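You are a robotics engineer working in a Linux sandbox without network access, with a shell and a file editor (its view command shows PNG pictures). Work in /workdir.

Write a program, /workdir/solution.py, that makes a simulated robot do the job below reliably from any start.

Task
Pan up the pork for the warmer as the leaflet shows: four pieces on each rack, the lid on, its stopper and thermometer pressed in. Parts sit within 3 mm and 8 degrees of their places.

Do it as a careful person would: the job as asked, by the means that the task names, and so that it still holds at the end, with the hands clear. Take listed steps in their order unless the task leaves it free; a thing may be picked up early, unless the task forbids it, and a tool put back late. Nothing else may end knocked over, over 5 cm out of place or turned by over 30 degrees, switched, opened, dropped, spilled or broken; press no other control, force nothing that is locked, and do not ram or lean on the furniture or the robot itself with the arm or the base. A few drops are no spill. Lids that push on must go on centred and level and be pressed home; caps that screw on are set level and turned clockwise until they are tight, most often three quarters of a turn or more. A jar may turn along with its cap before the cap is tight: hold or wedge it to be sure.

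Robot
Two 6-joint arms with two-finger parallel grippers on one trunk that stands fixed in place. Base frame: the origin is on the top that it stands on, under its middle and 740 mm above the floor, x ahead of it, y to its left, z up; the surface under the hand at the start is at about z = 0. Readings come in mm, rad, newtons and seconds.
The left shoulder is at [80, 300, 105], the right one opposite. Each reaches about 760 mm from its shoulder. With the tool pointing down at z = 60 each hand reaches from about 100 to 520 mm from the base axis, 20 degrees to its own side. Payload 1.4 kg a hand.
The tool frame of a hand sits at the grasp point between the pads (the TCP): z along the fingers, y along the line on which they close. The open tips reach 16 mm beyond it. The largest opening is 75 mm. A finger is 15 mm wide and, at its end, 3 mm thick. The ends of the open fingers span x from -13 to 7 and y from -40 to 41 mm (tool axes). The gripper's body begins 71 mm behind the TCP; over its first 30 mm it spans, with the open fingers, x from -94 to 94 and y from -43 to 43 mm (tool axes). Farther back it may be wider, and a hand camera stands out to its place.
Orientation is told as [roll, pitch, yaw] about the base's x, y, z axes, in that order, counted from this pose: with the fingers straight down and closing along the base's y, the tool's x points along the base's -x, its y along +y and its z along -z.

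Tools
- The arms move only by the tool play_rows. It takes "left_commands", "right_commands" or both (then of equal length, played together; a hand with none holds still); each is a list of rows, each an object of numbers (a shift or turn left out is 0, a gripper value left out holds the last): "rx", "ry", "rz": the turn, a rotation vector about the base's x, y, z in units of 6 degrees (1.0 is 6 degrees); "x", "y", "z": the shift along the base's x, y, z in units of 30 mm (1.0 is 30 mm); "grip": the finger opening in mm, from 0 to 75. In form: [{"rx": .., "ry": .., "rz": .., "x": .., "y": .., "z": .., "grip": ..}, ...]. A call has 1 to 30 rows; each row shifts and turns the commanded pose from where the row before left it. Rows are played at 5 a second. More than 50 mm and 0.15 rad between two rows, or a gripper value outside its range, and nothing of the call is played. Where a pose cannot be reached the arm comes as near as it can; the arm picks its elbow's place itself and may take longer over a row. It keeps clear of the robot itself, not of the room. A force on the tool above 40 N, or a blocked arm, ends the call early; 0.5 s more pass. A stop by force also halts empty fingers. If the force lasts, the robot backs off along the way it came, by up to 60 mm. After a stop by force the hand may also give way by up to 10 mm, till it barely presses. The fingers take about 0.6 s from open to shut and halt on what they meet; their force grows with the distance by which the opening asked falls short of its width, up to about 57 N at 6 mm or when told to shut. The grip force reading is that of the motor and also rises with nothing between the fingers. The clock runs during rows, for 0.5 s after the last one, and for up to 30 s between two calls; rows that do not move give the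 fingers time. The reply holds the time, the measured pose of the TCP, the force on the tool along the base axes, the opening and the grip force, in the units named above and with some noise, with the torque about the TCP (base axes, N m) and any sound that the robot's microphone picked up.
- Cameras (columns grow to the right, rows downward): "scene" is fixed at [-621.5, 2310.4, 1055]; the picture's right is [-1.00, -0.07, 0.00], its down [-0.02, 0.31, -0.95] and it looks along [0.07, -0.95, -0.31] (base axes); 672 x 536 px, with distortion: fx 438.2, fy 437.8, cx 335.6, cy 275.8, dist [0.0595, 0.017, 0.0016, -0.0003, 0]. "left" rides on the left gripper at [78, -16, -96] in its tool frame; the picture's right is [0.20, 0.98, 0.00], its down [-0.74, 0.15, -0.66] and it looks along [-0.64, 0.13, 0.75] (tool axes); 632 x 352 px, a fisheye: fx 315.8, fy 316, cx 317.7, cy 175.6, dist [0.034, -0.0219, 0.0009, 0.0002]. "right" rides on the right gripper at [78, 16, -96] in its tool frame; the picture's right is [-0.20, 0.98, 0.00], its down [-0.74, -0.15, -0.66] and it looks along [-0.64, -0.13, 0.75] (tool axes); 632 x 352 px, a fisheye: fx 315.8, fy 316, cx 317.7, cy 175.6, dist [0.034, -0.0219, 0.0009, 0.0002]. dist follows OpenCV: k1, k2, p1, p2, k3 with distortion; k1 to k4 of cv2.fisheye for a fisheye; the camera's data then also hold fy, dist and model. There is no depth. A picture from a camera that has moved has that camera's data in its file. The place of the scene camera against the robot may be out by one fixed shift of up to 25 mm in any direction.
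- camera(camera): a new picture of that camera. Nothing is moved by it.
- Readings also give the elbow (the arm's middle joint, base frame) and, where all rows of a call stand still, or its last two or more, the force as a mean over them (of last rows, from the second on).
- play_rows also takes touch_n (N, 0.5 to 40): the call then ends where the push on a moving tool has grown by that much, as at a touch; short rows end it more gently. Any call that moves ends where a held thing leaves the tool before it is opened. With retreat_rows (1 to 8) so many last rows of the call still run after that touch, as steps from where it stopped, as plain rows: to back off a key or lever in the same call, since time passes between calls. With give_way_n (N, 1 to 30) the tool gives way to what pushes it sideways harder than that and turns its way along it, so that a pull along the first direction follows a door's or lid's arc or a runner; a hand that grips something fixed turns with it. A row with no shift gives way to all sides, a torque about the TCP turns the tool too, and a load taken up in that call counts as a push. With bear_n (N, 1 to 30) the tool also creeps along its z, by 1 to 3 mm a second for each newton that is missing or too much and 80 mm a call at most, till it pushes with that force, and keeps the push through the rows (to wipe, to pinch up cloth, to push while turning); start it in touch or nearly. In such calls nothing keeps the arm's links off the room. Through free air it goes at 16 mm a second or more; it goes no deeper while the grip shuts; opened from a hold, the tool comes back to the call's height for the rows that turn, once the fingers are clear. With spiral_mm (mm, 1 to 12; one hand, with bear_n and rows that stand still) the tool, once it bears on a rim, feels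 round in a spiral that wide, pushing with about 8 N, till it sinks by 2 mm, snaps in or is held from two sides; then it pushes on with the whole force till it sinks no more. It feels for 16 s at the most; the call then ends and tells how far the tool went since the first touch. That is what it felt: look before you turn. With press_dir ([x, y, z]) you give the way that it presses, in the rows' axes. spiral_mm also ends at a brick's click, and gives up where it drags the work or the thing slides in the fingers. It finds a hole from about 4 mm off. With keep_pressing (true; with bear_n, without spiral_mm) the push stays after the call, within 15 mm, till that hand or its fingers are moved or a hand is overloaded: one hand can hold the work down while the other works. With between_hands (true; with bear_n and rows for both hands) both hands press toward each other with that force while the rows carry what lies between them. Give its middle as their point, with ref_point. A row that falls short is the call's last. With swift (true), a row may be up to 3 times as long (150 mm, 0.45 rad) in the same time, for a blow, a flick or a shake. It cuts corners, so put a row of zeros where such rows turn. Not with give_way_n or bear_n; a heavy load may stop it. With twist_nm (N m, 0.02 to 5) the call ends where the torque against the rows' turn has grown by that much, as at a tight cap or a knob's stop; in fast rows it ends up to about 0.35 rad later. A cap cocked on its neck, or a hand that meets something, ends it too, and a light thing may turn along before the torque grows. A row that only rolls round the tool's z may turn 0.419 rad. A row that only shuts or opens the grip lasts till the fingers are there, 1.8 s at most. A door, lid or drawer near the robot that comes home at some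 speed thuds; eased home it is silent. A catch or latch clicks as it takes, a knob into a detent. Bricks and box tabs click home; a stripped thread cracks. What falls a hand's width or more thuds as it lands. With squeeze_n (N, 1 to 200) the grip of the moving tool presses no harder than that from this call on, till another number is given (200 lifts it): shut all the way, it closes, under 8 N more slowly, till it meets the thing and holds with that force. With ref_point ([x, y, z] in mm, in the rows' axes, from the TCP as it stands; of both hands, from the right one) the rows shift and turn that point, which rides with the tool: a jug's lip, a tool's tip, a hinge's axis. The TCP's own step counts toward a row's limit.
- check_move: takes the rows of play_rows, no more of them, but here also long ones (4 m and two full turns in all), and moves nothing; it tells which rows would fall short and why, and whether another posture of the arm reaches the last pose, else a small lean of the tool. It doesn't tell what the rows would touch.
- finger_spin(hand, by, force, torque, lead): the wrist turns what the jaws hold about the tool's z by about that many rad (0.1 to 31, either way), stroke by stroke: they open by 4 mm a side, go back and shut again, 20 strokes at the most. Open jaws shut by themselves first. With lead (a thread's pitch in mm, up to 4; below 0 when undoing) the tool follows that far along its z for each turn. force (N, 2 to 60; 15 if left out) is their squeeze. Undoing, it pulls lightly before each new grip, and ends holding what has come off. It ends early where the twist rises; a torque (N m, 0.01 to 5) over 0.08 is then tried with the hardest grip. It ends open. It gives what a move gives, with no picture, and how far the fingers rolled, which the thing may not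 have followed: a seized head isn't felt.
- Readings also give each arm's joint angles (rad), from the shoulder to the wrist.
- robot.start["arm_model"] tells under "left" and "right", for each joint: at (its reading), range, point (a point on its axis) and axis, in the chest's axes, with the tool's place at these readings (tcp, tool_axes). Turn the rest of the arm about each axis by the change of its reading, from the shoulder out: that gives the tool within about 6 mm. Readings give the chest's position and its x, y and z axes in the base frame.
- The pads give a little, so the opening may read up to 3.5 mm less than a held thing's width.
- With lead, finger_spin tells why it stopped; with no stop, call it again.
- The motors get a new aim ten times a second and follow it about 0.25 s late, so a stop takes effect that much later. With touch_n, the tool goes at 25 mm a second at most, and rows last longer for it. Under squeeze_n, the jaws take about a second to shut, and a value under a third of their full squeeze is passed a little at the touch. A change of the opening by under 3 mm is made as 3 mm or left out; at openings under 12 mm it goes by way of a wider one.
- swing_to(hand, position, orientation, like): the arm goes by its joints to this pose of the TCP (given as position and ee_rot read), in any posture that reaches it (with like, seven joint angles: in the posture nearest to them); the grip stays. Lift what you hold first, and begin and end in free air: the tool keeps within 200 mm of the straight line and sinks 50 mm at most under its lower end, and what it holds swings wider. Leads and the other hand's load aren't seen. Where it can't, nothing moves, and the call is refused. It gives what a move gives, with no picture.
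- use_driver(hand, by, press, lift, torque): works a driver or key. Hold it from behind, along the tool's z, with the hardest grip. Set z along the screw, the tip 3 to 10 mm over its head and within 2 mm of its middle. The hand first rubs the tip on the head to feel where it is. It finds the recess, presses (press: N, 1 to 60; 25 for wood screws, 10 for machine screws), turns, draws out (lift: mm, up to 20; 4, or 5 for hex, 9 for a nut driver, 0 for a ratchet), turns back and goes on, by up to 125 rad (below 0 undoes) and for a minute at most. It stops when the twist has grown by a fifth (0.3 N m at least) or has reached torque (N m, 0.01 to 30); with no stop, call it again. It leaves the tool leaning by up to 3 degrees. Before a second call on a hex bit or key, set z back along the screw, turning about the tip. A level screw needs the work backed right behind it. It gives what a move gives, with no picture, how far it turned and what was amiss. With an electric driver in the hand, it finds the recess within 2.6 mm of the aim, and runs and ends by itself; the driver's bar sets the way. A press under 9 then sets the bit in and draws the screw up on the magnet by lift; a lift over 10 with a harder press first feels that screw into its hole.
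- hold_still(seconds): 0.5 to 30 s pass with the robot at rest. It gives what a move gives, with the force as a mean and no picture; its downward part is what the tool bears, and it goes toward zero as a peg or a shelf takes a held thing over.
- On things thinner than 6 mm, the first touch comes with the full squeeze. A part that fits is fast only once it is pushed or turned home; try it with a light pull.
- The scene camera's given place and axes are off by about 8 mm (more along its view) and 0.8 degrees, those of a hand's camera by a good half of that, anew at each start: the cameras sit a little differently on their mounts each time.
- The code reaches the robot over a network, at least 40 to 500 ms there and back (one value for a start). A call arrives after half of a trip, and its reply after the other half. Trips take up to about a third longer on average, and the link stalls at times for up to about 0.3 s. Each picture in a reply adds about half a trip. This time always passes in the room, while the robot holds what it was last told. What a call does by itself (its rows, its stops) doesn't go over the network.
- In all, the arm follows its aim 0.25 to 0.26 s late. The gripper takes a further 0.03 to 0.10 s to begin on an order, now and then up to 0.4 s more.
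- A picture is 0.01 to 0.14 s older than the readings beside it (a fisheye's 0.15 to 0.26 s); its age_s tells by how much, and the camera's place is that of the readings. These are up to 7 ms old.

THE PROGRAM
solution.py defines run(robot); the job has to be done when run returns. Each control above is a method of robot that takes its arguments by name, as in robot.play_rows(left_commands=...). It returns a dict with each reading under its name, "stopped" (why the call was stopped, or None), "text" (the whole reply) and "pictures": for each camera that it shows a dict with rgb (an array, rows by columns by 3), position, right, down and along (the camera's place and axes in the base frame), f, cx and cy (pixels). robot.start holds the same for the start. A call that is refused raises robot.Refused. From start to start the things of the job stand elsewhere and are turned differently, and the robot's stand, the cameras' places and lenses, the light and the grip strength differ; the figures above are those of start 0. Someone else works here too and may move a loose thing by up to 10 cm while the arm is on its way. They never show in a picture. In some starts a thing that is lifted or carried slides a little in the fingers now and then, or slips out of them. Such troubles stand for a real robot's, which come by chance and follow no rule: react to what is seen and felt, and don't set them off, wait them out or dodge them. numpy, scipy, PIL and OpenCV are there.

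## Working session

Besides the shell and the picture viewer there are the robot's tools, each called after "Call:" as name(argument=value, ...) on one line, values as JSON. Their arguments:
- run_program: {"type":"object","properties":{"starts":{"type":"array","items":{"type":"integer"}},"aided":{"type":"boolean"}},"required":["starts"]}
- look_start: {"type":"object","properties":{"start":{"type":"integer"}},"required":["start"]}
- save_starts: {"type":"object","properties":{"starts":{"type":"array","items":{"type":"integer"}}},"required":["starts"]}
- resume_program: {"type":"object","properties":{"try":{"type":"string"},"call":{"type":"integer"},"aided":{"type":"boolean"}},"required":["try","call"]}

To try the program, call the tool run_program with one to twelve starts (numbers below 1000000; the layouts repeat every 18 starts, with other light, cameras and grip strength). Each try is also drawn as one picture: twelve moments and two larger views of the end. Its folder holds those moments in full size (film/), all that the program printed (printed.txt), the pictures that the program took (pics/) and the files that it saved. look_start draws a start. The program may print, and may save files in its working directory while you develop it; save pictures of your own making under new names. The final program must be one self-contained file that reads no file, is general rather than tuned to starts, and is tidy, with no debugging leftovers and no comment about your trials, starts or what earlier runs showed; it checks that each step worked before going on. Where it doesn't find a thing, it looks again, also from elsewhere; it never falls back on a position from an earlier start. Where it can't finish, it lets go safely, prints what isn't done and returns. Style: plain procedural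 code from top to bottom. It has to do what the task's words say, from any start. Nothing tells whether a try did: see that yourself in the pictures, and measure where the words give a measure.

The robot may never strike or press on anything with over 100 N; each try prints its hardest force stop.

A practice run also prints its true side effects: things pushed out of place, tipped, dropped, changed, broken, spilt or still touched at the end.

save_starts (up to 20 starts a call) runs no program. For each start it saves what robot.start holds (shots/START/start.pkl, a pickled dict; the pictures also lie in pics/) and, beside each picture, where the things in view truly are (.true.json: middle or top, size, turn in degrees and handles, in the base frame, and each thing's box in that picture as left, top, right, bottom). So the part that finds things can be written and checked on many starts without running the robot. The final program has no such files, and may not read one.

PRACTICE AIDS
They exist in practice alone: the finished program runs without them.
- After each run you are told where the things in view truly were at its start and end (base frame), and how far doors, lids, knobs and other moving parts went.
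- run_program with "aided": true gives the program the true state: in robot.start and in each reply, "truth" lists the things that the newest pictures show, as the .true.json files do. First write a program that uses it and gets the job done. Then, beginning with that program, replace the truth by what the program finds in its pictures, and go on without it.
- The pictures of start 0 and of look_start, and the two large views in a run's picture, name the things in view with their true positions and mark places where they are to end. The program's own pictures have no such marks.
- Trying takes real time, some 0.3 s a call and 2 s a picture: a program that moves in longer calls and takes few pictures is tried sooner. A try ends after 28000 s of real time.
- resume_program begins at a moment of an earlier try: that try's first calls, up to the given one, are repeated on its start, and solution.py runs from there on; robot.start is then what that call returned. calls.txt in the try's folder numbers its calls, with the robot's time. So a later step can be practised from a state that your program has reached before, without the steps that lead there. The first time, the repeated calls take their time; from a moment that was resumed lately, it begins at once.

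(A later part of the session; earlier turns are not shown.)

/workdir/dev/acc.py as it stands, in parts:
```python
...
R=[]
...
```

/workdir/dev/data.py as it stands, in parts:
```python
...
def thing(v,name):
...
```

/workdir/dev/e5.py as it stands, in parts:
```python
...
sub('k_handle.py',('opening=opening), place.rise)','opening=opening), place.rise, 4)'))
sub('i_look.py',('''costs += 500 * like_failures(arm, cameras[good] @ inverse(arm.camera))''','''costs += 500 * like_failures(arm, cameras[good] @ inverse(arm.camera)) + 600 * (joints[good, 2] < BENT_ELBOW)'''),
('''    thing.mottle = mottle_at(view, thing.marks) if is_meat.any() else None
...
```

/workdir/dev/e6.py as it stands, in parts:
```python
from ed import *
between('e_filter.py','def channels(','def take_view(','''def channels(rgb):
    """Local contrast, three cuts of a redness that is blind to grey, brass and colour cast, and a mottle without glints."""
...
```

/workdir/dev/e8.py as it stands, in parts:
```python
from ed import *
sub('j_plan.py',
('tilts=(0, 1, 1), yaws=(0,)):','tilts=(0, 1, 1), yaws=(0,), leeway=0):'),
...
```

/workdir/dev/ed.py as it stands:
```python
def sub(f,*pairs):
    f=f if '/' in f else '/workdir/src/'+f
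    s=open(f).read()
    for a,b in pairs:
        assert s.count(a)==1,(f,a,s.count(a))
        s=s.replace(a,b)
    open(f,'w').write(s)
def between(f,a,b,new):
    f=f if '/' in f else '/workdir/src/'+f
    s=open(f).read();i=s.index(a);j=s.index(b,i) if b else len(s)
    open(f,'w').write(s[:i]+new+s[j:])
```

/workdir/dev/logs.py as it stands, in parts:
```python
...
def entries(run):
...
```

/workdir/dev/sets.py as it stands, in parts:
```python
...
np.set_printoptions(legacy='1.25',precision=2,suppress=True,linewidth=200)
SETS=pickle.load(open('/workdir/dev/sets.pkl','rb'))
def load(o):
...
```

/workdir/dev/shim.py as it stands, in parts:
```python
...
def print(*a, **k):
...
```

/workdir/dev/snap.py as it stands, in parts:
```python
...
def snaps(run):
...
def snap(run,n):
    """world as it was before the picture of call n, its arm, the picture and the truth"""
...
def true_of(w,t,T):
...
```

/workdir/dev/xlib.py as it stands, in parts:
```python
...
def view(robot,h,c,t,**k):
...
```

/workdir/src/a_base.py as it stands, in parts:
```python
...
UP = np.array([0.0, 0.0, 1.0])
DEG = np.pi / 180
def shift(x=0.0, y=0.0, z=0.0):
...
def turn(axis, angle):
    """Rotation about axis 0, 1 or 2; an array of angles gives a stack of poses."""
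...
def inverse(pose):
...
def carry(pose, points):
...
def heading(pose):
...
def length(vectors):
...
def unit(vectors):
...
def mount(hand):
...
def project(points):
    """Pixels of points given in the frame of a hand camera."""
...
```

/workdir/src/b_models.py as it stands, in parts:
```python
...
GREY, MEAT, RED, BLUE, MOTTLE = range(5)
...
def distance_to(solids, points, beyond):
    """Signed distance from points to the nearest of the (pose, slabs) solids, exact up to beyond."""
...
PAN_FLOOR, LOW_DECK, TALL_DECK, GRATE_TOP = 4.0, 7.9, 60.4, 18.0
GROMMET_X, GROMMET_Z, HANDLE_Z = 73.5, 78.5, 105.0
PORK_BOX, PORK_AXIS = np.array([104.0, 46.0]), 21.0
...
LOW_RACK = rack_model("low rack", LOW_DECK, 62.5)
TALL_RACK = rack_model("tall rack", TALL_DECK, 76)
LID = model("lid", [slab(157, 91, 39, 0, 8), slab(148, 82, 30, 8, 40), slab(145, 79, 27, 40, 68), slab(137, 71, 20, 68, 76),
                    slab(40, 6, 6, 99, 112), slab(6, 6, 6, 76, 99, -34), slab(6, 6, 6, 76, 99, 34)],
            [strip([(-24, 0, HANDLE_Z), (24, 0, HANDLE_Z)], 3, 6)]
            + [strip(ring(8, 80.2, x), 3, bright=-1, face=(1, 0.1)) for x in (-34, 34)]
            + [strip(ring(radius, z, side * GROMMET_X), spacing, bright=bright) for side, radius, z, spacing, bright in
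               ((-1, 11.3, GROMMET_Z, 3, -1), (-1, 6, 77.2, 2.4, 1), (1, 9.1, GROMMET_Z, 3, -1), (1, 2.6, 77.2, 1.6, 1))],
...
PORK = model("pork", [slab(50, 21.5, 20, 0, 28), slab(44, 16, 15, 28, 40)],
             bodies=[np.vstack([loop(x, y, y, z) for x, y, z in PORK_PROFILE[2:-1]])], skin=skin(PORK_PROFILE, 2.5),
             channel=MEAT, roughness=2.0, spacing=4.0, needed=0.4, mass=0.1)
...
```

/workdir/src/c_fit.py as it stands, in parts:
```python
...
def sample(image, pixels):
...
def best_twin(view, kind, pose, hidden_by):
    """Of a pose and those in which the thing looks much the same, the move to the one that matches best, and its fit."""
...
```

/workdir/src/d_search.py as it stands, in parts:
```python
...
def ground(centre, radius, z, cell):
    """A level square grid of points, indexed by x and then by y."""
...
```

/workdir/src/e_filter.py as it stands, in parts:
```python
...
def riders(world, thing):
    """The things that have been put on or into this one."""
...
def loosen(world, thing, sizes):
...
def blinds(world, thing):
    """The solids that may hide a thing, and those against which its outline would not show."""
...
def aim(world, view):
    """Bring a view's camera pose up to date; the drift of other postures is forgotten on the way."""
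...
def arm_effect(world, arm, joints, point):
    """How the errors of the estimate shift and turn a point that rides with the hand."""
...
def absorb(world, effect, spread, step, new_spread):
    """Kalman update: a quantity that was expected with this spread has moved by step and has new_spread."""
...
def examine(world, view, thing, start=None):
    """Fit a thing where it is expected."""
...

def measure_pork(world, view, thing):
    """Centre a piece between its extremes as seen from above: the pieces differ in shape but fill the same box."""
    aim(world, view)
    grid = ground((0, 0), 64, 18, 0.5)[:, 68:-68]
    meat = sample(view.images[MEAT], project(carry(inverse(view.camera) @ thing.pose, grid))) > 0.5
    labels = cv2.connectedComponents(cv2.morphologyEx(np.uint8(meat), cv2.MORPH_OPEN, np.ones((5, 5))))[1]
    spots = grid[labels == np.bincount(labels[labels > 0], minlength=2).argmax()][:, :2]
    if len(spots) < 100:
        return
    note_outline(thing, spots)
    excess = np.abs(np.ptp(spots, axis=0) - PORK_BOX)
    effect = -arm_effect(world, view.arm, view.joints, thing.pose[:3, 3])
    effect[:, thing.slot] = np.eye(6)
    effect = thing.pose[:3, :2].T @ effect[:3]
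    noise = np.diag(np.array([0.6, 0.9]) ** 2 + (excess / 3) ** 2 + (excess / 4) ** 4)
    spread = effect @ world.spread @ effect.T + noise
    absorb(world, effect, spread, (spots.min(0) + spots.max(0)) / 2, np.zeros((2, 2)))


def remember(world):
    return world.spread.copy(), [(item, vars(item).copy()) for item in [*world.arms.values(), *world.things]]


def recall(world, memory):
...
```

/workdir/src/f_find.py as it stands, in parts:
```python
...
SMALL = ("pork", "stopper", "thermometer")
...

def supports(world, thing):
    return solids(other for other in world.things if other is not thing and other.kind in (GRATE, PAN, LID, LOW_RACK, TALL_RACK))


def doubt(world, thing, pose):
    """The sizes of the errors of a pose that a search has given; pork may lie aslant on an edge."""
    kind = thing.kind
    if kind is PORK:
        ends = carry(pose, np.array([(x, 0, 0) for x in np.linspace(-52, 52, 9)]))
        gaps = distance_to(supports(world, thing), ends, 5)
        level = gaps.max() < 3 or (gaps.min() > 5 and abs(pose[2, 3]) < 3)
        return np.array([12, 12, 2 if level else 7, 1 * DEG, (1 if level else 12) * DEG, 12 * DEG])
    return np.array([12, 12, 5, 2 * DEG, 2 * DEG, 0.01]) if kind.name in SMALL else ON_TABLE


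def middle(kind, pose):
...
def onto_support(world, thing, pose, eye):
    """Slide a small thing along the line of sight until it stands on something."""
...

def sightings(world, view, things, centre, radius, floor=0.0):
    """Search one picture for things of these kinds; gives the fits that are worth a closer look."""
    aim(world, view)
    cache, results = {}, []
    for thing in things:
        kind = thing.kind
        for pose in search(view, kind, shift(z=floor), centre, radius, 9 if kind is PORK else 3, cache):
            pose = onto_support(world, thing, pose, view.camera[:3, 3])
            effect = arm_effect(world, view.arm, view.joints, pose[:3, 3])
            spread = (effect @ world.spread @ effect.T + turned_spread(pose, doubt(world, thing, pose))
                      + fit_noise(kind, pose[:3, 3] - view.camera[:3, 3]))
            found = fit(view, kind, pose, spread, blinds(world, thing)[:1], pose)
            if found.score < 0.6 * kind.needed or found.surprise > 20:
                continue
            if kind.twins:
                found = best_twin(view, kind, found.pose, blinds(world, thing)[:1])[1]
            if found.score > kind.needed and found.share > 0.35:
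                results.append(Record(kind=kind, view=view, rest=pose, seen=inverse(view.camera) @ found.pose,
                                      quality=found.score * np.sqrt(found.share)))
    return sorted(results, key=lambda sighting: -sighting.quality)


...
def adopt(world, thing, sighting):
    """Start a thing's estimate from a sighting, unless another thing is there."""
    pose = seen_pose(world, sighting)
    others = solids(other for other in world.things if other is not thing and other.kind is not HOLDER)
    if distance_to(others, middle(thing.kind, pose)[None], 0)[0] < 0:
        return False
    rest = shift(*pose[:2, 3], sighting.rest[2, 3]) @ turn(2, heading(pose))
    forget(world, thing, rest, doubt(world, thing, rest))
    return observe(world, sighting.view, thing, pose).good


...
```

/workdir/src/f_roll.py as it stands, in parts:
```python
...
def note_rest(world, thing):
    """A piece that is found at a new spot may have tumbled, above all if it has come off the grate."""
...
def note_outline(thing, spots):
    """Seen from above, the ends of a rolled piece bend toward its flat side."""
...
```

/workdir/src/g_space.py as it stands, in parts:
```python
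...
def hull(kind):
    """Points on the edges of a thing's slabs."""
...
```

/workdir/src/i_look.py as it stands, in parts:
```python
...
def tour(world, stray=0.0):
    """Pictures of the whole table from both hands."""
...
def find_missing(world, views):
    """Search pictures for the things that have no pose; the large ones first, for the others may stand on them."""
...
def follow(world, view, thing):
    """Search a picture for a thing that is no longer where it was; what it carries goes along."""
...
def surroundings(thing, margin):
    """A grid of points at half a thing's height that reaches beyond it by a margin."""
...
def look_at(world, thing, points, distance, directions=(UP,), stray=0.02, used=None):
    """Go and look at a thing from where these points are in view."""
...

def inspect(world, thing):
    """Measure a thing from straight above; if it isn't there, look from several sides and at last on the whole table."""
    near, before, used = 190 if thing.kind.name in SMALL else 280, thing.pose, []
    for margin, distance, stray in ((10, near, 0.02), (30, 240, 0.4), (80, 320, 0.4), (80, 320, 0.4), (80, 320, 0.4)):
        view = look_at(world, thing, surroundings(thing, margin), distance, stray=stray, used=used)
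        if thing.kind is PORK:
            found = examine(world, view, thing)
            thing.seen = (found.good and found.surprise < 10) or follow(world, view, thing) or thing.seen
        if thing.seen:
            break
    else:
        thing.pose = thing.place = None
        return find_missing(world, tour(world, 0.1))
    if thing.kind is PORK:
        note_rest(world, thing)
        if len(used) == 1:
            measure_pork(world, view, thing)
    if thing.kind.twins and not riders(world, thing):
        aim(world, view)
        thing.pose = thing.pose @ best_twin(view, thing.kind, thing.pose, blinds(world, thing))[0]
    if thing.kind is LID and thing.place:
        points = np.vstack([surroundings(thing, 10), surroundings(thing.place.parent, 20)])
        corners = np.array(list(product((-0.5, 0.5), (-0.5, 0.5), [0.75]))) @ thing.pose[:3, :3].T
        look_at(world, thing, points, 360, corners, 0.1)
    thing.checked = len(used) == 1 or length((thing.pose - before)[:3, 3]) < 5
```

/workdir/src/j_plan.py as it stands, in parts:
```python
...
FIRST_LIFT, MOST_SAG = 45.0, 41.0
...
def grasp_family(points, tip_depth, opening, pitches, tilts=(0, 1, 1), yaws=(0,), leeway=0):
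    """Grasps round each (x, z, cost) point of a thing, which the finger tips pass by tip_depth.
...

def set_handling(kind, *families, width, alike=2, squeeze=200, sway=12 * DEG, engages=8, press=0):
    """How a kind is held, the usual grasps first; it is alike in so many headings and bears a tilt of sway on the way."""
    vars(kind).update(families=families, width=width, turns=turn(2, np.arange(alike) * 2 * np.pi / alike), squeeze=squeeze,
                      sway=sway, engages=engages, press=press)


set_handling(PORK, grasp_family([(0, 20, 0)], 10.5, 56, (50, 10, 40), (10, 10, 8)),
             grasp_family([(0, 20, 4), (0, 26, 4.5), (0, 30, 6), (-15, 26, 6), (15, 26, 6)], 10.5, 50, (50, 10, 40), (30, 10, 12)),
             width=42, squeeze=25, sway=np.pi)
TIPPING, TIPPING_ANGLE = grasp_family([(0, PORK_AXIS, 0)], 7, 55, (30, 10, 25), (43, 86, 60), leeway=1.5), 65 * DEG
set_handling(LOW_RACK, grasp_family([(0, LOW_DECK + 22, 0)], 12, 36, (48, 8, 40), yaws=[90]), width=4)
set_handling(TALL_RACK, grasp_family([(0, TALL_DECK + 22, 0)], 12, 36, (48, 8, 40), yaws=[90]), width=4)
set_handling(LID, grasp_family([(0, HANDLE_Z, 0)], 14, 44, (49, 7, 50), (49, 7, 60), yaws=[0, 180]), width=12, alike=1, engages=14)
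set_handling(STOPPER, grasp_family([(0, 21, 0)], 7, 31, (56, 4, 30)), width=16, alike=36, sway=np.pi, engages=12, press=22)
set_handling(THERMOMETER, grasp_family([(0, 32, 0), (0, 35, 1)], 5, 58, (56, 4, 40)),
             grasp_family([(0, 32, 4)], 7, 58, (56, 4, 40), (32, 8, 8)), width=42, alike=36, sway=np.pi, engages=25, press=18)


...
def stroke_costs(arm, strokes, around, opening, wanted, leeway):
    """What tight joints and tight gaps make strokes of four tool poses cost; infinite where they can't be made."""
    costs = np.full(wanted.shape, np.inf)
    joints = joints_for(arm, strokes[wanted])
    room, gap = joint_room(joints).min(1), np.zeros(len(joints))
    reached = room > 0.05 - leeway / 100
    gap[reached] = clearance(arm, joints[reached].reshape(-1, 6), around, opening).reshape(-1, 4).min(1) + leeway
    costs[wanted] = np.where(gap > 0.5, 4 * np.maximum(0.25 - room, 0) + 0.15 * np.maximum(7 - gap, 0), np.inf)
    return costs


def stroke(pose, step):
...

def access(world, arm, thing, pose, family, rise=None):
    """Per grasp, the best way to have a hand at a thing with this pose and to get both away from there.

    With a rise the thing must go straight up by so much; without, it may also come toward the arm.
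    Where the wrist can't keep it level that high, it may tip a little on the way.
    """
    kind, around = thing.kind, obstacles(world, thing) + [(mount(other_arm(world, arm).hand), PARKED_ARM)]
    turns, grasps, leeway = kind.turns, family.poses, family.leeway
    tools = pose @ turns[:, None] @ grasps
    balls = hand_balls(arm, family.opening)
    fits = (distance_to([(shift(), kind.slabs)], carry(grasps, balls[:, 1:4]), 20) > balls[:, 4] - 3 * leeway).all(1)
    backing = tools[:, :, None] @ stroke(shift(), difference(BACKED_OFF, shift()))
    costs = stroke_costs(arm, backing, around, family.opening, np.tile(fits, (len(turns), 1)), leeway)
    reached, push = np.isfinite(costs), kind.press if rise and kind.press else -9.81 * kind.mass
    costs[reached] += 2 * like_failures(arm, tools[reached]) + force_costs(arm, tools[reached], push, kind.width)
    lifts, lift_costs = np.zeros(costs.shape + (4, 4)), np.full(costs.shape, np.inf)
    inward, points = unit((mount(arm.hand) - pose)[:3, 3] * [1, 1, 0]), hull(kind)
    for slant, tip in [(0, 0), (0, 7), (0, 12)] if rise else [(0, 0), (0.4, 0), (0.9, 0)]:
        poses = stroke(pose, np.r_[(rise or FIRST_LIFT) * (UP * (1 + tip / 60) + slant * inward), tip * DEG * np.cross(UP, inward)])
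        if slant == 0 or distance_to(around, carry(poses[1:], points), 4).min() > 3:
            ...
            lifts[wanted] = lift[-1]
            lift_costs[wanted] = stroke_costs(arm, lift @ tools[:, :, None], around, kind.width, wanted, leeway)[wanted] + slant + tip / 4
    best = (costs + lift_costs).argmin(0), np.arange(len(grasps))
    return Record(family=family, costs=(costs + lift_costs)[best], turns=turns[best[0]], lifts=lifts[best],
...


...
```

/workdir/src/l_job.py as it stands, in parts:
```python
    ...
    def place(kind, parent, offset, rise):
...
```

```bash
cd /workdir; cp -r src /tmp/src_016; cat > /tmp/e1.py <<'E'
import sys; sys.path.insert(0,'/workdir/dev')
from ed import *
sub('j_plan.py',
("""10.5, 50, (50, 10, 40), (30, 10, 12)),
             width=42""","""10.5, 50, (50, 10, 40), (30, 10, 12)),
             grasp_family([(0, 22, 12), (0, 26, 12)], 7, 49, (40, 20, 40), (45, 15, 30), leeway=3), width=42"""),
("""set_handling(LOW_RACK, grasp_family([(0, LOW_DECK + 22, 0)], 12, 36, (48, 8, 40), yaws=[90]), width=4)
set_handling(TALL_RACK, grasp_family([(0, TALL_DECK + 22, 0)], 12, 36, (48, 8, 40), yaws=[90]), width=4)
""","""set_handling(LOW_RACK, *tab_grasps(LOW_DECK), width=4)
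set_handling(TALL_RACK, *tab_grasps(TALL_DECK), width=4)
"""),
("""def set_handling(""","""def tab_grasps(deck):
    return (grasp_family([(0, deck + 22, 0)], 12, 36, (48, 4, 40), yaws=[90]),
            grasp_family([(0, deck + 24, 10)], 10, 24, (56, 2, 40), (6, 6, 3), yaws=[90], leeway=3))


def set_handling("""),
("""(49, 7, 60), yaws=[0, 180]), width=12""","""(49, 7, 60), yaws=[0, 180]),
             grasp_family([(0, HANDLE_Z, 10)], 12, 32, (52, 8, 50), (52, 8, 60), yaws=[0, 180], leeway=2), width=12"""),
("""7, 31, (56, 4, 30)), width=16, alike=36""","""7, 31, (56, 4, 30)),
             grasp_family([(0, 22, 4)], 6, 26, (60, 4, 30), leeway=3), width=16, alike=36"""),
("""(32, 8, 8)), width=42, alike=36""","""(32, 8, 8)),
             grasp_family([(0, 33, 8)], 5, 51, (60, 4, 40), (16, 8, 8), leeway=3), width=42, alike=36"""),
("""reshape(-1, 4).min(1) + leeway
    costs[wanted] = np.where(gap > 0.5, 4 * np.maximum(0.25 - room, 0) + 0.15 * np.maximum(7 - gap, 0), np.inf)
""","""reshape(-1, 4).min(1)
    tightness = 4 * np.maximum(0.25 - room, 0) + 0.15 * np.maximum(7 - gap, 0) + np.maximum(-gap, 0)
    costs[wanted] = np.where(reached & (gap > 0.5 - leeway), tightness, np.inf)
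"""),
('''def access(world, arm, thing, pose, family, rise=None):
    """Per grasp, the best way to have a hand at a thing with this pose and to get both away from there.

    With a rise the thing must go straight up by so much; without, it may also come toward the arm.
    Where the wrist can't keep it level that high, it may tip a little on the way.
    """
''','''def ways_up(arm, kind, pose, around, rise):
    """The strokes by which a thing may leave a pose, each with its cost and the cheapest first.

    With a rise it must go straight up by so much, and may tip a little where the wrist can't keep it level.
    Without, it may go aslant, toward the arm or out from under something.
    """
    inward, across = unit(np.array([(mount(arm.hand) - pose)[:3, 3], pose[:3, 1]]) * [1, 1, 0])
    if rise:
        return [(tip / 4, stroke(pose, np.r_[rise * (1 + tip / 60) * UP, tip * DEG * np.cross(UP, inward)])) for tip in (0, 7, 12)]
    ways, points = [], hull(kind)
    for slant in (np.zeros(3), 0.4 * inward, 0.9 * inward, 0.5 * across, -0.5 * across):
        poses = stroke(pose, np.r_[FIRST_LIFT * (UP + slant), 0, 0, 0])
        gap = distance_to(around, carry(poses[1:], points), 4).min()
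        if gap > 3 or not slant.any():
            ways.append((length(slant) + np.clip(1 - gap, 0, 2), poses))
    return sorted(ways, key=lambda way: way[0])


def access(world, arm, thing, pose, family, rise=None):
    """Per grasp, the best way to have a hand at a thing with this pose and to get both away from there."""
'''))
between('j_plan.py',"    inward, points = unit((mount","    best = (costs + lift_costs)","""    for cost, poses in ways_up(arm, kind, pose, around, rise):
        wanted, lift = np.isfinite(costs) & np.isinf(lift_costs), poses @ inverse(pose)
        lifts[wanted] = lift[-1]
        lift_costs[wanted] = cost + stroke_costs(arm, lift @ tools[:, :, None], around, kind.width, wanted, leeway)[wanted]
""")
sub('f_find.py',
("""np.array([12, 12, 2 if level else 7, 1 * DEG, (1 if level else 12) * DEG, 12 * DEG])""",
 """np.array([12, 12, 2, 1 * DEG, 1 * DEG, 12 * DEG] if level else [12, 12, 4, 3 * DEG, 6 * DEG, 12 * DEG])"""),
('''def sightings(''','''def lying_like(rest, pose):
    """The pose at the spot and with the heading of pose that has the height and the tilt of rest."""
    return shift(*pose[:2, 3], rest[2, 3]) @ turn(2, heading(pose) - heading(rest)) @ shift(*-rest[:3, 3]) @ rest


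def at_rest(world, thing, pose):
    """Let a piece of pork tilt and sink until it lies as low as what is under it allows."""
    if thing.kind is not PORK:
        return pose
    flat, levels = lying_like(shift(), pose), np.arange(0, pose[2, 3] + 22, 1.0)
    columns = carry(flat, BELLY * [1, 1, 0])[:, None] + np.outer(levels, UP)
    heights = (levels * (distance_to(supports(world, thing), columns, 1) < 0.01)).max(1)
    lifts = (heights - carry(SLOPES, BELLY)[..., 2]).max(1)
    lowest = np.argmin(lifts + 5 * SLOPES[:, 2, 2])
    return shift(z=lifts[lowest]) @ flat @ SLOPES[lowest]


def sightings('''),
("""pose = onto_support(world, thing, pose, view.camera[:3, 3])""","""pose = at_rest(world, thing, onto_support(world, thing, pose, view.camera[:3, 3]))"""),
("""rest = shift(*pose[:2, 3], sighting.rest[2, 3]) @ turn(2, heading(pose))""","""rest = at_rest(world, thing, lying_like(sighting.rest, pose))"""),
("""

def supports(""","""
BELLY = np.array([(x, y, np.interp(abs(x), (41, 46), (0, 2.5))) for x in np.linspace(-46, 46, 24) for y in (-12, 0, 12)])
SLOPES = (turn(1, np.arange(-26, 27, 2)[:, None] * DEG) @ turn(0, np.arange(-20, 21, 4) * DEG)).reshape(-1, 4, 4)


def supports("""))
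E
python3 /tmp/e1.py; cat > dev/n3.py <<'E'
from snap import *
import glob
np.set_printoptions(legacy='1.25',precision=1,suppress=True,linewidth=200)
seen=set()
for p in sorted(glob.glob('/workdir/runs/01[456]_*'))[::-1]:
    run=p.split('/')[-1];s=int(run.split('start')[1])%18
    if s in seen: continue
    seen.add(s)
    L=entries(p);T=[u for n,name,a,d in L if name=='camera' and n<=42 for u in d.get('truth',[])]
    try: w,arm,rgb,_=snap(run,min(snaps(run)))
    except Exception as e: print(run,e);continue
    for t in w.things:
        if t.kind is PORK and t.pose is not None:
            u=true_of(w,t,T);c=carry(inverse(w.gauge),np.array([u['centre']]))[0]
            P=shift(*c[:2],c[2]-20)@turn(2,u['yaw']*DEG-heading(w.gauge))
            r=at_rest(w,t,P)
            r=at_rest(w,t,shift(*(c-middle(PORK,r))[:2])@r)
            e=at_rest(w,t,t.pose)
            def d(r): a=Rotation.from_matrix(r[:3,:3]).as_euler('xyz',degrees=True);return f'z {middle(PORK,r)[2]:.0f} roll {a[0]:.0f} pitch {a[1]:.0f}'
            if u['tilt']>3 or r[2,2]<.9999 or e[2,2]<.9999 or abs(middle(PORK,r)[2]-c[2])>2: print(s,w.things.index(t),'true z',u['centre'][2],'tilt',u['tilt'],'| at true:',d(r),'| at est:',d(e),'| est:',d(t.pose), (inverse(w.things[1].pose)@t.pose)[:2,3].round())
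E
OMP_NUM_THREADS=1 python3 dev/n3.py
```

```text
16 13 true z 22.0 tilt 88 | at true: z 20 roll 0 pitch 0 | at est: z 20 roll 0 pitch 0 | est: z 26 roll -1 pitch 1 [-193.   54.]
12 10 true z 22.0 tilt 124 | at true: z 20 roll 0 pitch 0 | at est: z 20 roll 0 pitch 0 | est: z 24 roll -1 pitch -0 [-167. -178.]
12 11 true z 27.0 tilt 16 | at true: z 28 roll 12 pitch -8 | at est: z 27 roll -4 pitch 10 | est: z 27 roll -1 pitch 12 [ 36. 164.]
12 12 true z 33.0 tilt 20 | at true: z 33 roll 0 pitch -18 | at est: z 33 roll 0 pitch 18 | est: z 32 roll 0 pitch 19 [133. 139.]
12 14 true z 22.0 tilt 124 | at true: z 20 roll 0 pitch 0 | at est: z 20 roll 0 pitch 0 | est: z 24 roll -0 pitch -0 [-77. 185.]
10 10 true z 24.0 tilt 24 | at true: z 20 roll 0 pitch 0 | at est: z 20 roll 0 pitch 0 | est: z 23 roll -0 pitch -0 [-30. 176.]
10 14 true z 22.0 tilt 124 | at true: z 20 roll 0 pitch 0 | at est: z 20 roll 0 pitch 0 | est: z 25 roll 1 pitch 0 [199.  73.]
9 12 true z 22.0 tilt 124 | at true: z 20 roll 0 pitch 0 | at est: z 20 roll 0 pitch 0 | est: z 23 roll -1 pitch 0 [-198.   60.]
9 13 true z 38.0 tilt 0 | at true: z 38 roll -4 pitch 0 | at est: z 38 roll -4 pitch 0 | est: z 37 roll -1 pitch 0 [ 38. -68.]
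9 14 true z 38.0 tilt 0 | at true: z 38 roll -4 pitch 0 | at est: z 38 roll 4 pitch 0 | est: z 38 roll -0 pitch 0 [-12.  68.]
7 13 true z 22.0 tilt 88 | at true: z 25 roll -16 pitch 4 | at est: z 25 roll -4 pitch 6 | est: z 24 roll -0 pitch 0 [ 163. -183.]
6 12 true z 27.0 tilt 12 | at true: z 27 roll -4 pitch -10 | at est: z 27 roll -8 pitch -8 | est: z 24 roll -1 pitch -2 [124. 174.]
6 13 true z 22.0 tilt 124 | at true: z 20 roll 0 pitch 0 | at est: z 20 roll 0 pitch 0 | est: z 24 roll -1 pitch -0 [-200.  122.]
5 10 true z 30.0 tilt 14 | at true: z 30 roll -4 pitch -14 | at est: z 30 roll -4 pitch -14 | est: z 30 roll 1 pitch -14 [ 42. 159.]
5 11 true z 29.0 tilt 18 | at true: z 30 roll 12 pitch 12 | at est: z 30 roll -12 pitch -12 | est: z 30 roll 0 pitch -17 [-50. 151.]
1 14 true z 22.0 tilt 124 | at true: z 20 roll 0 pitch 0 | at est: z 20 roll 0 pitch 0 | est: z 23 roll -1 pitch 1 [-212.  108.]
0 14 true z 29.0 tilt 14 | at true: z 29 roll 0 pitch 14 | at est: z 29 roll 0 pitch -14 | est: z 28 roll -0 pitch -16 [-181. -125.]
14 8 true z 31.0 tilt 19 | at true: z 31 roll -8 pitch 14 | at est: z 31 roll -8 pitch 14 | est: z 31 roll 1 pitch 15 [109. 148.]
14 9 true z 35.0 tilt 24 | at true: z 35 roll -8 pitch 20 | at est: z 36 roll 8 pitch -22 | est: z 34 roll 0 pitch -27 [-152. -113.]
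11 8 true z 29.0 tilt 14 | at true: z 29 roll 0 pitch 14 | at est: z 29 roll -0 pitch -14 | est: z 28 roll 0 pitch -18 [-181. -115.]
11 12 true z 32.0 tilt 19 | at true: z 32 roll -8 pitch -16 | at est: z 32 roll -8 pitch -16 | est: z 33 roll -0 pitch -18 [142. 143.]
```

```bash
cd /workdir; cat > /tmp/e2.py <<'E'
import sys; sys.path.insert(0,'/workdir/dev')
from ed import *
sub('f_find.py',
("""np.arange(0, pose[2, 3] + 22, 1.0)
    columns = carry(flat, BELLY * [1, 1, 0])[:, None] + np.outer(levels, UP)
    heights = (levels * (distance_to(supports(world, thing), columns, 1) < 0.01)).max(1)
    lifts = (heights - carry(SLOPES, BELLY)[..., 2]).max(1)
""","""np.arange(0, pose[2, 3] + 22, 1.0)
    gaps = distance_to(supports(world, thing), carry(flat, BELLY * [1, 1, 0])[:, None] + np.outer(levels, UP), 1)
    lifts = (np.where(gaps < 0.5, levels - gaps, 0).max(1) - carry(SLOPES, BELLY)[..., 2]).max(1)
"""))
between('e_filter.py','def measure_pork(','def remember(','''def measure_pork(world, view, thing):
    """Fit the box that all pieces fill, whatever their shape, to the sides of one and to its end under the camera."""
    aim(world, view)
    grid = ground((0, 0), 64, 18, 0.5)[:, 68:-68]
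    meat = sample(view.images[MEAT], project(carry(inverse(view.camera) @ thing.pose, grid))) > 0.5
    labels = cv2.connectedComponents(cv2.morphologyEx(np.uint8(meat), cv2.MORPH_OPEN, np.ones((5, 5))))[1]
    spots = grid[labels == np.bincount(labels[labels > 0], minlength=2).argmax()][:, :2]
    if len(spots) < 100:
        return
    note_outline(thing, spots)
    eye = (inverse(thing.pose) @ view.camera)[:3, 3]
    end = np.array([np.sign(eye[0]), 0])
    centre = (spots.min(0) + spots.max(0)) / 2 + end * (np.ptp(spots, axis=0) - PORK_BOX) / 2
    parallax = 6 * (eye[:2] - end * PORK_BOX / 2) / eye[2]
    excess = np.maximum(np.abs(np.ptp(spots, axis=0) - PORK_BOX) - (3, 1), 0)
    effect = -arm_effect(world, view.arm, view.joints, thing.pose[:3, 3])
    effect[:, thing.slot] = np.eye(6)
    effect = thing.pose[:3, :2].T @ effect[:3]
    spread = effect @ world.spread @ effect.T + np.diag(0.8 ** 2 + parallax ** 2 + (excess / 2) ** 2 + (excess / 3) ** 4)
    absorb(world, effect, spread, centre, np.zeros((2, 2)))


''')
between('i_look.py','def inspect(',None,'''def above(thing):
    """The directions from which a thing is measured: pork from over its ends, where their height does not matter."""
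    return [unit(UP + 0.2 * end * thing.pose[:3, 0] * [1, 1, 0]) for end in (-1, 1)] if thing.kind is PORK else [UP]


def centre_pork(world, view, thing):
    """Measure a piece from over both ends; the picture at hand serves for one if it was taken from there."""
    centre = middle(PORK, thing.pose)
    towards = unit(view.camera[:3, 3] - centre)
    loosen(world, thing, (3, 3, 0, 0, 0, 0))
    for direction in sorted(above(thing), key=lambda direction: -direction @ towards):
        if length(direction - towards) > 0.08 or length(view.camera[:3, 3] - centre) > 260:
            view = look_at(world, thing, surroundings(thing, 10), 190, [direction])
        if thing.seen:
            measure_pork(world, view, thing)
    if not thing.place:
        thing.pose = at_rest(world, thing, thing.pose)
    note_rest(world, thing)


def inspect(world, thing):
    """Measure a thing from above; if it isn't there, look from several sides and at last on the whole table."""
    near, before, used = 190 if thing.kind.name in SMALL else 280, thing.pose, []
    for margin, distance, stray in ((10, near, 0.02), (30, 240, 0.4), (80, 320, 0.4), (80, 320, 0.4), (80, 320, 0.4)):
        view = look_at(world, thing, surroundings(thing, margin), distance, above(thing), stray, used)
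        if thing.kind is PORK:
            found = examine(world, view, thing)
            thing.seen = (found.good and found.surprise < 10) or follow(world, view, thing) or thing.seen
        if thing.seen:
            break
    else:
        thing.pose = thing.place = None
        return find_missing(world, tour(world, 0.1))
    if thing.kind is PORK:
        centre_pork(world, view, thing)
    if thing.kind.twins and not riders(world, thing):
        aim(world, view)
        thing.pose = thing.pose @ best_twin(view, thing.kind, thing.pose, blinds(world, thing))[0]
    if thing.kind is LID and thing.place:
        points = np.vstack([surroundings(thing, 10), surroundings(thing.place.parent, 20)])
        corners = np.array(list(product((-0.5, 0.5), (-0.5, 0.5), [0.75]))) @ thing.pose[:3, :3].T
        look_at(world, thing, points, 360, corners, 0.1)
    thing.checked = len(used) == 1 or length((thing.pose - before)[:3, 3]) < 5


''')
E
python3 /tmp/e2.py; OMP_NUM_THREADS=1 python3 dev/n3.py | cut -c1-110; python3 dev/acc.py 016; grep -h PRESS runs/01[456]*/dev.txt | cut -c1-100
```

```text
16 13 true z 22.0 tilt 88 | at true: z 20 roll 0 pitch 0 | at est: z 20 roll 0 pitch 0 | est: z 26 roll -1 pit
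12 10 true z 22.0 tilt 124 | at true: z 20 roll 0 pitch 0 | at est: z 20 roll 0 pitch 0 | est: z 24 roll -1 pi
12 11 true z 27.0 tilt 16 | at true: z 28 roll 16 pitch -8 | at est: z 27 roll -12 pitch 8 | est: z 27 roll -1
12 12 true z 33.0 tilt 20 | at true: z 33 roll 0 pitch -18 | at est: z 33 roll 0 pitch 18 | est: z 32 roll 0 p
12 14 true z 22.0 tilt 124 | at true: z 20 roll 0 pitch 0 | at est: z 20 roll 0 pitch 0 | est: z 24 roll -0 pi
10 9 true z 20.0 tilt 0 | at true: z 28 roll 16 pitch -8 | at est: z 20 roll 0 pitch 0 | est: z 19 roll -0 pit
10 10 true z 24.0 tilt 24 | at true: z 20 roll 0 pitch 0 | at est: z 20 roll 0 pitch 0 | est: z 23 roll -0 pit
10 14 true z 22.0 tilt 124 | at true: z 20 roll 0 pitch 0 | at est: z 20 roll 0 pitch 0 | est: z 25 roll 1 pit
9 12 true z 22.0 tilt 124 | at true: z 20 roll 0 pitch 0 | at est: z 20 roll 0 pitch 0 | est: z 23 roll -1 pit
7 13 true z 22.0 tilt 88 | at true: z 26 roll -4 pitch 8 | at est: z 25 roll -4 pitch 6 | est: z 24 roll -0 pi
6 12 true z 27.0 tilt 12 | at true: z 28 roll 0 pitch -12 | at est: z 27 roll -8 pitch -8 | est: z 24 roll -1 
6 13 true z 22.0 tilt 124 | at true: z 20 roll 0 pitch 0 | at est: z 20 roll 0 pitch 0 | est: z 24 roll -1 pit
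5 10 true z 30.0 tilt 14 | at true: z 30 roll -4 pitch -14 | at est: z 30 roll -4 pitch -14 | est: z 30 roll 1
5 11 true z 29.0 tilt 18 | at true: z 30 roll 12 pitch 12 | at est: z 30 roll -12 pitch -12 | est: z 30 roll 0
1 14 true z 22.0 tilt 124 | at true: z 20 roll 0 pitch 0 | at est: z 20 roll 0 pitch 0 | est: z 23 roll -1 pit
0 14 true z 29.0 tilt 14 | at true: z 30 roll 0 pitch 14 | at est: z 30 roll 4 pitch -14 | est: z 28 roll -0 p
14 8 true z 31.0 tilt 19 | at true: z 31 roll -8 pitch 14 | at est: z 31 roll -8 pitch 14 | est: z 31 roll 1 p
14 9 true z 35.0 tilt 24 | at true: z 35 roll -8 pitch 20 | at est: z 36 roll 8 pitch -22 | est: z 34 roll 0 p
11 8 true z 29.0 tilt 14 | at true: z 30 roll 0 pitch 14 | at est: z 30 roll -0 pitch -14 | est: z 28 roll 0 p
11 12 true z 32.0 tilt 19 | at true: z 32 roll -8 pitch -16 | at est: z 32 roll -8 pitch -16 | est: z 33 roll 
84 rms off across/along 0.76 1.5 est err along/across 1.64 1.1 own misfit rms 1.19 inspections 1.25
start i call n | est err along across z | own | true across along | z
[[ 36.   13.  619.    1.   -3.8   1.5  -0.3   0.2  -0.1   2.6  65. ]
 [ 40.    8.  465.    1.    2.7   0.4  -0.3   1.7  -0.8   3.5  65. ]
 [ 42.   11.  254.    1.   -1.8   1.    0.1   1.    0.5   2.8  13. ]
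 [ 43.   14.  230.    1.    0.1   0.5  -1.    1.3   1.7  -1.8  13. ]
 [ 48.    8.  810.    1.   -5.   -1.1  -0.1   1.5  -0.2   4.7  65. ]
 [ 48.   14.  816.    1.    4.2  -0.1   0.1   1.3  -1.1   3.1  65. ]
 [ 49.   10.  215.    1.    1.8   0.8   0.2   0.7  -0.7  -2.4  13. ]
 [ 52.   12.  293.    1.    1.6   0.2   0.2   1.5  -1.    2.6  13. ]
 [ 52.    7.  740.    2.   -3.6   2.2   0.4   1.5   0.3   3.4  65. ]
 [ 52.   13.  786.    2.   -3.    1.6   0.4   1.7   0.    4.   65. ]]
[(1.5, 37), (2, 20), (2.5, 8), (3, 5), (3.5, 3)]
[564 960s] PRESS True calls 6 from z 126.3 moved [ 0.1 -0.3 -1.4]
[674 1128s] PRESS False calls 7 from z 126.0 moved [ 1.2 -0.9 -1.6]
[580 1172s] PRESS False calls 9 from z 131.4 moved [-0.2 -1.3 -0.2]
[810 1609s] PRESS False calls 9 from z 138.1 moved [ 6.3 -1.  -0.4]
[872 1751s] PRESS False calls 9 from z 138.7 moved [ 5.3  3.1 -0.9]
[499 861s] PRESS True calls 6 from z 132.5 moved [-1.3 -0.3 -6. ]
[530 910s] PRESS True calls 4 from z 119.9 moved [-1.2  0.6 -7. ]
[684 1138s] PRESS False calls 5 from z 130.7 moved [ 0.7 -0.6 -0.7]
[768 1270s] PRESS True calls 6 from z 129.7 moved [-0.4  0.2 -5.5]
[798 1314s] PRESS True calls 4 from z 119.3 moved [ 0.1 -0.3 -7.3]
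[583 954s] PRESS True calls 5 from z 131.6 moved [-1.6  0.  -6.9]
[613 1003s] PRESS True calls 4 from z 119.3 moved [ 0.2  0.3 -7.4]
[545 1016s] PRESS True calls 6 from z 131.4 moved [-0.7 -0.5 -6.3]
[587 1094s] PRESS True calls 5 from z 123.8 moved [ -0.3  -1.1 -14.3]
[616 1090s] PRESS True calls 6 from z 130.1 moved [-1.2 -0.9 -4.9]
[643 1136s] PRESS True calls 4 from z 122.1 moved [ 0.4 -0.2 -8.5]
[836 1466s] PRESS True calls 6 from z 127.6 moved [-0.1  0.5 -2.4]
[869 1516s] PRESS True calls 4 from z 118.9 moved [-0.8 -0.6 -7.4]
[763 1259s] PRESS False calls 7 from z 134.5 moved [1.5 6.5 2.5]
[787 1297s] PRESS True calls 5 from z 126.6 moved [ 0.9 -0.1 -1.8]
[834 1386s] PRESS True calls 4 from z 120.6 moved [-0.8 -0.6 -9.6]
[688 1280s] PRESS True calls 6 from z 128.9 moved [-0.5  0.6 -3.5]
[659 1105s] PRESS True calls 5 from z 127.9 moved [-2.3  0.8 -3.2]
[704 1175s] PRESS True calls 6 from z 124.1 moved [ -1.3   2.2 -13.5]
[847 1363s] PRESS True calls 5 from z 126.3 moved [ 0.1 -0.8 -1.2]
[876 1412s] PRESS True calls 4 from z 119.0 moved [-0.9  0.1 -7.4]
```

```bash
cd /workdir; for x in "36 619" "40 465" "42 254" "48 810" "48 816" "52 293" "52 740" "52 786"; do set -- $x; grep -E "^\[$2 " runs/016_start$1/dev.txt | grep -E "MEASURE|look|FOLLOW" | cut -c1-200; done; OMP_NUM_THREADS=1 python3 dev/snap.py pork 016_start48 810 816 016_start52 740 786 016_start36 619 016_start40 465
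```

```text
[619 1037s]   look tal:0.4/0.86/2 lid:0.8/0.68/1 pan:0.5/0.68/1 | pork True err [-3.8  1.9 -0.3] yaw -0.3 tilt 0/0
[619 1037s]   MEASURE [ -2.   5. 234.] [98  0  0  0  0  0  0  2]
[465 852s]   look tal:0.4/0.78/3 lid:0.6/0.79/1 pan:0.5/0.66/0 | pork True err [ 3.5  1.9 -0.3] yaw 0.0 tilt 0/0
[465 852s]   MEASURE [  0.  -2. 236.] [94  0  0  0  0  4  0  2]
[254 440s]   look low:0.3/0.82/1 lid:0.5/0.69/1 pan:0.3/0.69/1 | pork True err [-1.6  0.8  0.1] yaw 0.2 tilt 0/0
[254 440s]   MEASURE [ -1.   4. 233.] [100   0   0   0   0   0   0   0]
[810 1297s]   look tal:0.4/0.77/4 lid:0.6/0.56/2 pan:0.5/0.58/3 | pork True err [-5.4 -0.5 -0.1] yaw -0.4 tilt 0/0
[810 1297s]   MEASURE [  7.   5. 215.] [97  0  0  0  0  0  1  2]
[816 1304s]   look gra:0.4/0.77/1 tal:0.4/0.83/1 lid:0.2/0.68/2 sto:0.8/0.94/1 pan:0.5/0.61/1 | pork True err [3.8 0.3 0.1] yaw -0.7 tilt 0/0
[816 1304s]   MEASURE [  1.   5. 234.] [98  0  0  0  0  0  1  1]
[293 496s]   look low:0.4/0.89/2 lid:0.8/0.62/1 pan:0.3/0.48/0 | pork True err [ 1.6 -0.7  0.2] yaw -0.3 tilt 0/0
[293 496s]   MEASURE [ -1. -10. 240.] [99  0  0  0  0  0  0  0]
[740 1195s]   look tal:0.3/0.85/3 lid:0.2/0.64/1 pan:0.4/0.71/0 | pork True err [-3.6  0.8  0.4] yaw -0.6 tilt 0/0
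[740 1195s]   MEASURE [  0.   0. 202.] [98  0  0  0  0  0  0  2]
[786 1250s]   look tal:0.4/0.87/1 lid:0.9/0.80/1 pan:0.5/0.65/1 | pork True err [-3.9  1.2  0.4] yaw 0.1 tilt 0/0
[786 1250s]   MEASURE [ -6.   7. 228.] [100   0   0   0   0   0   0   0]
```

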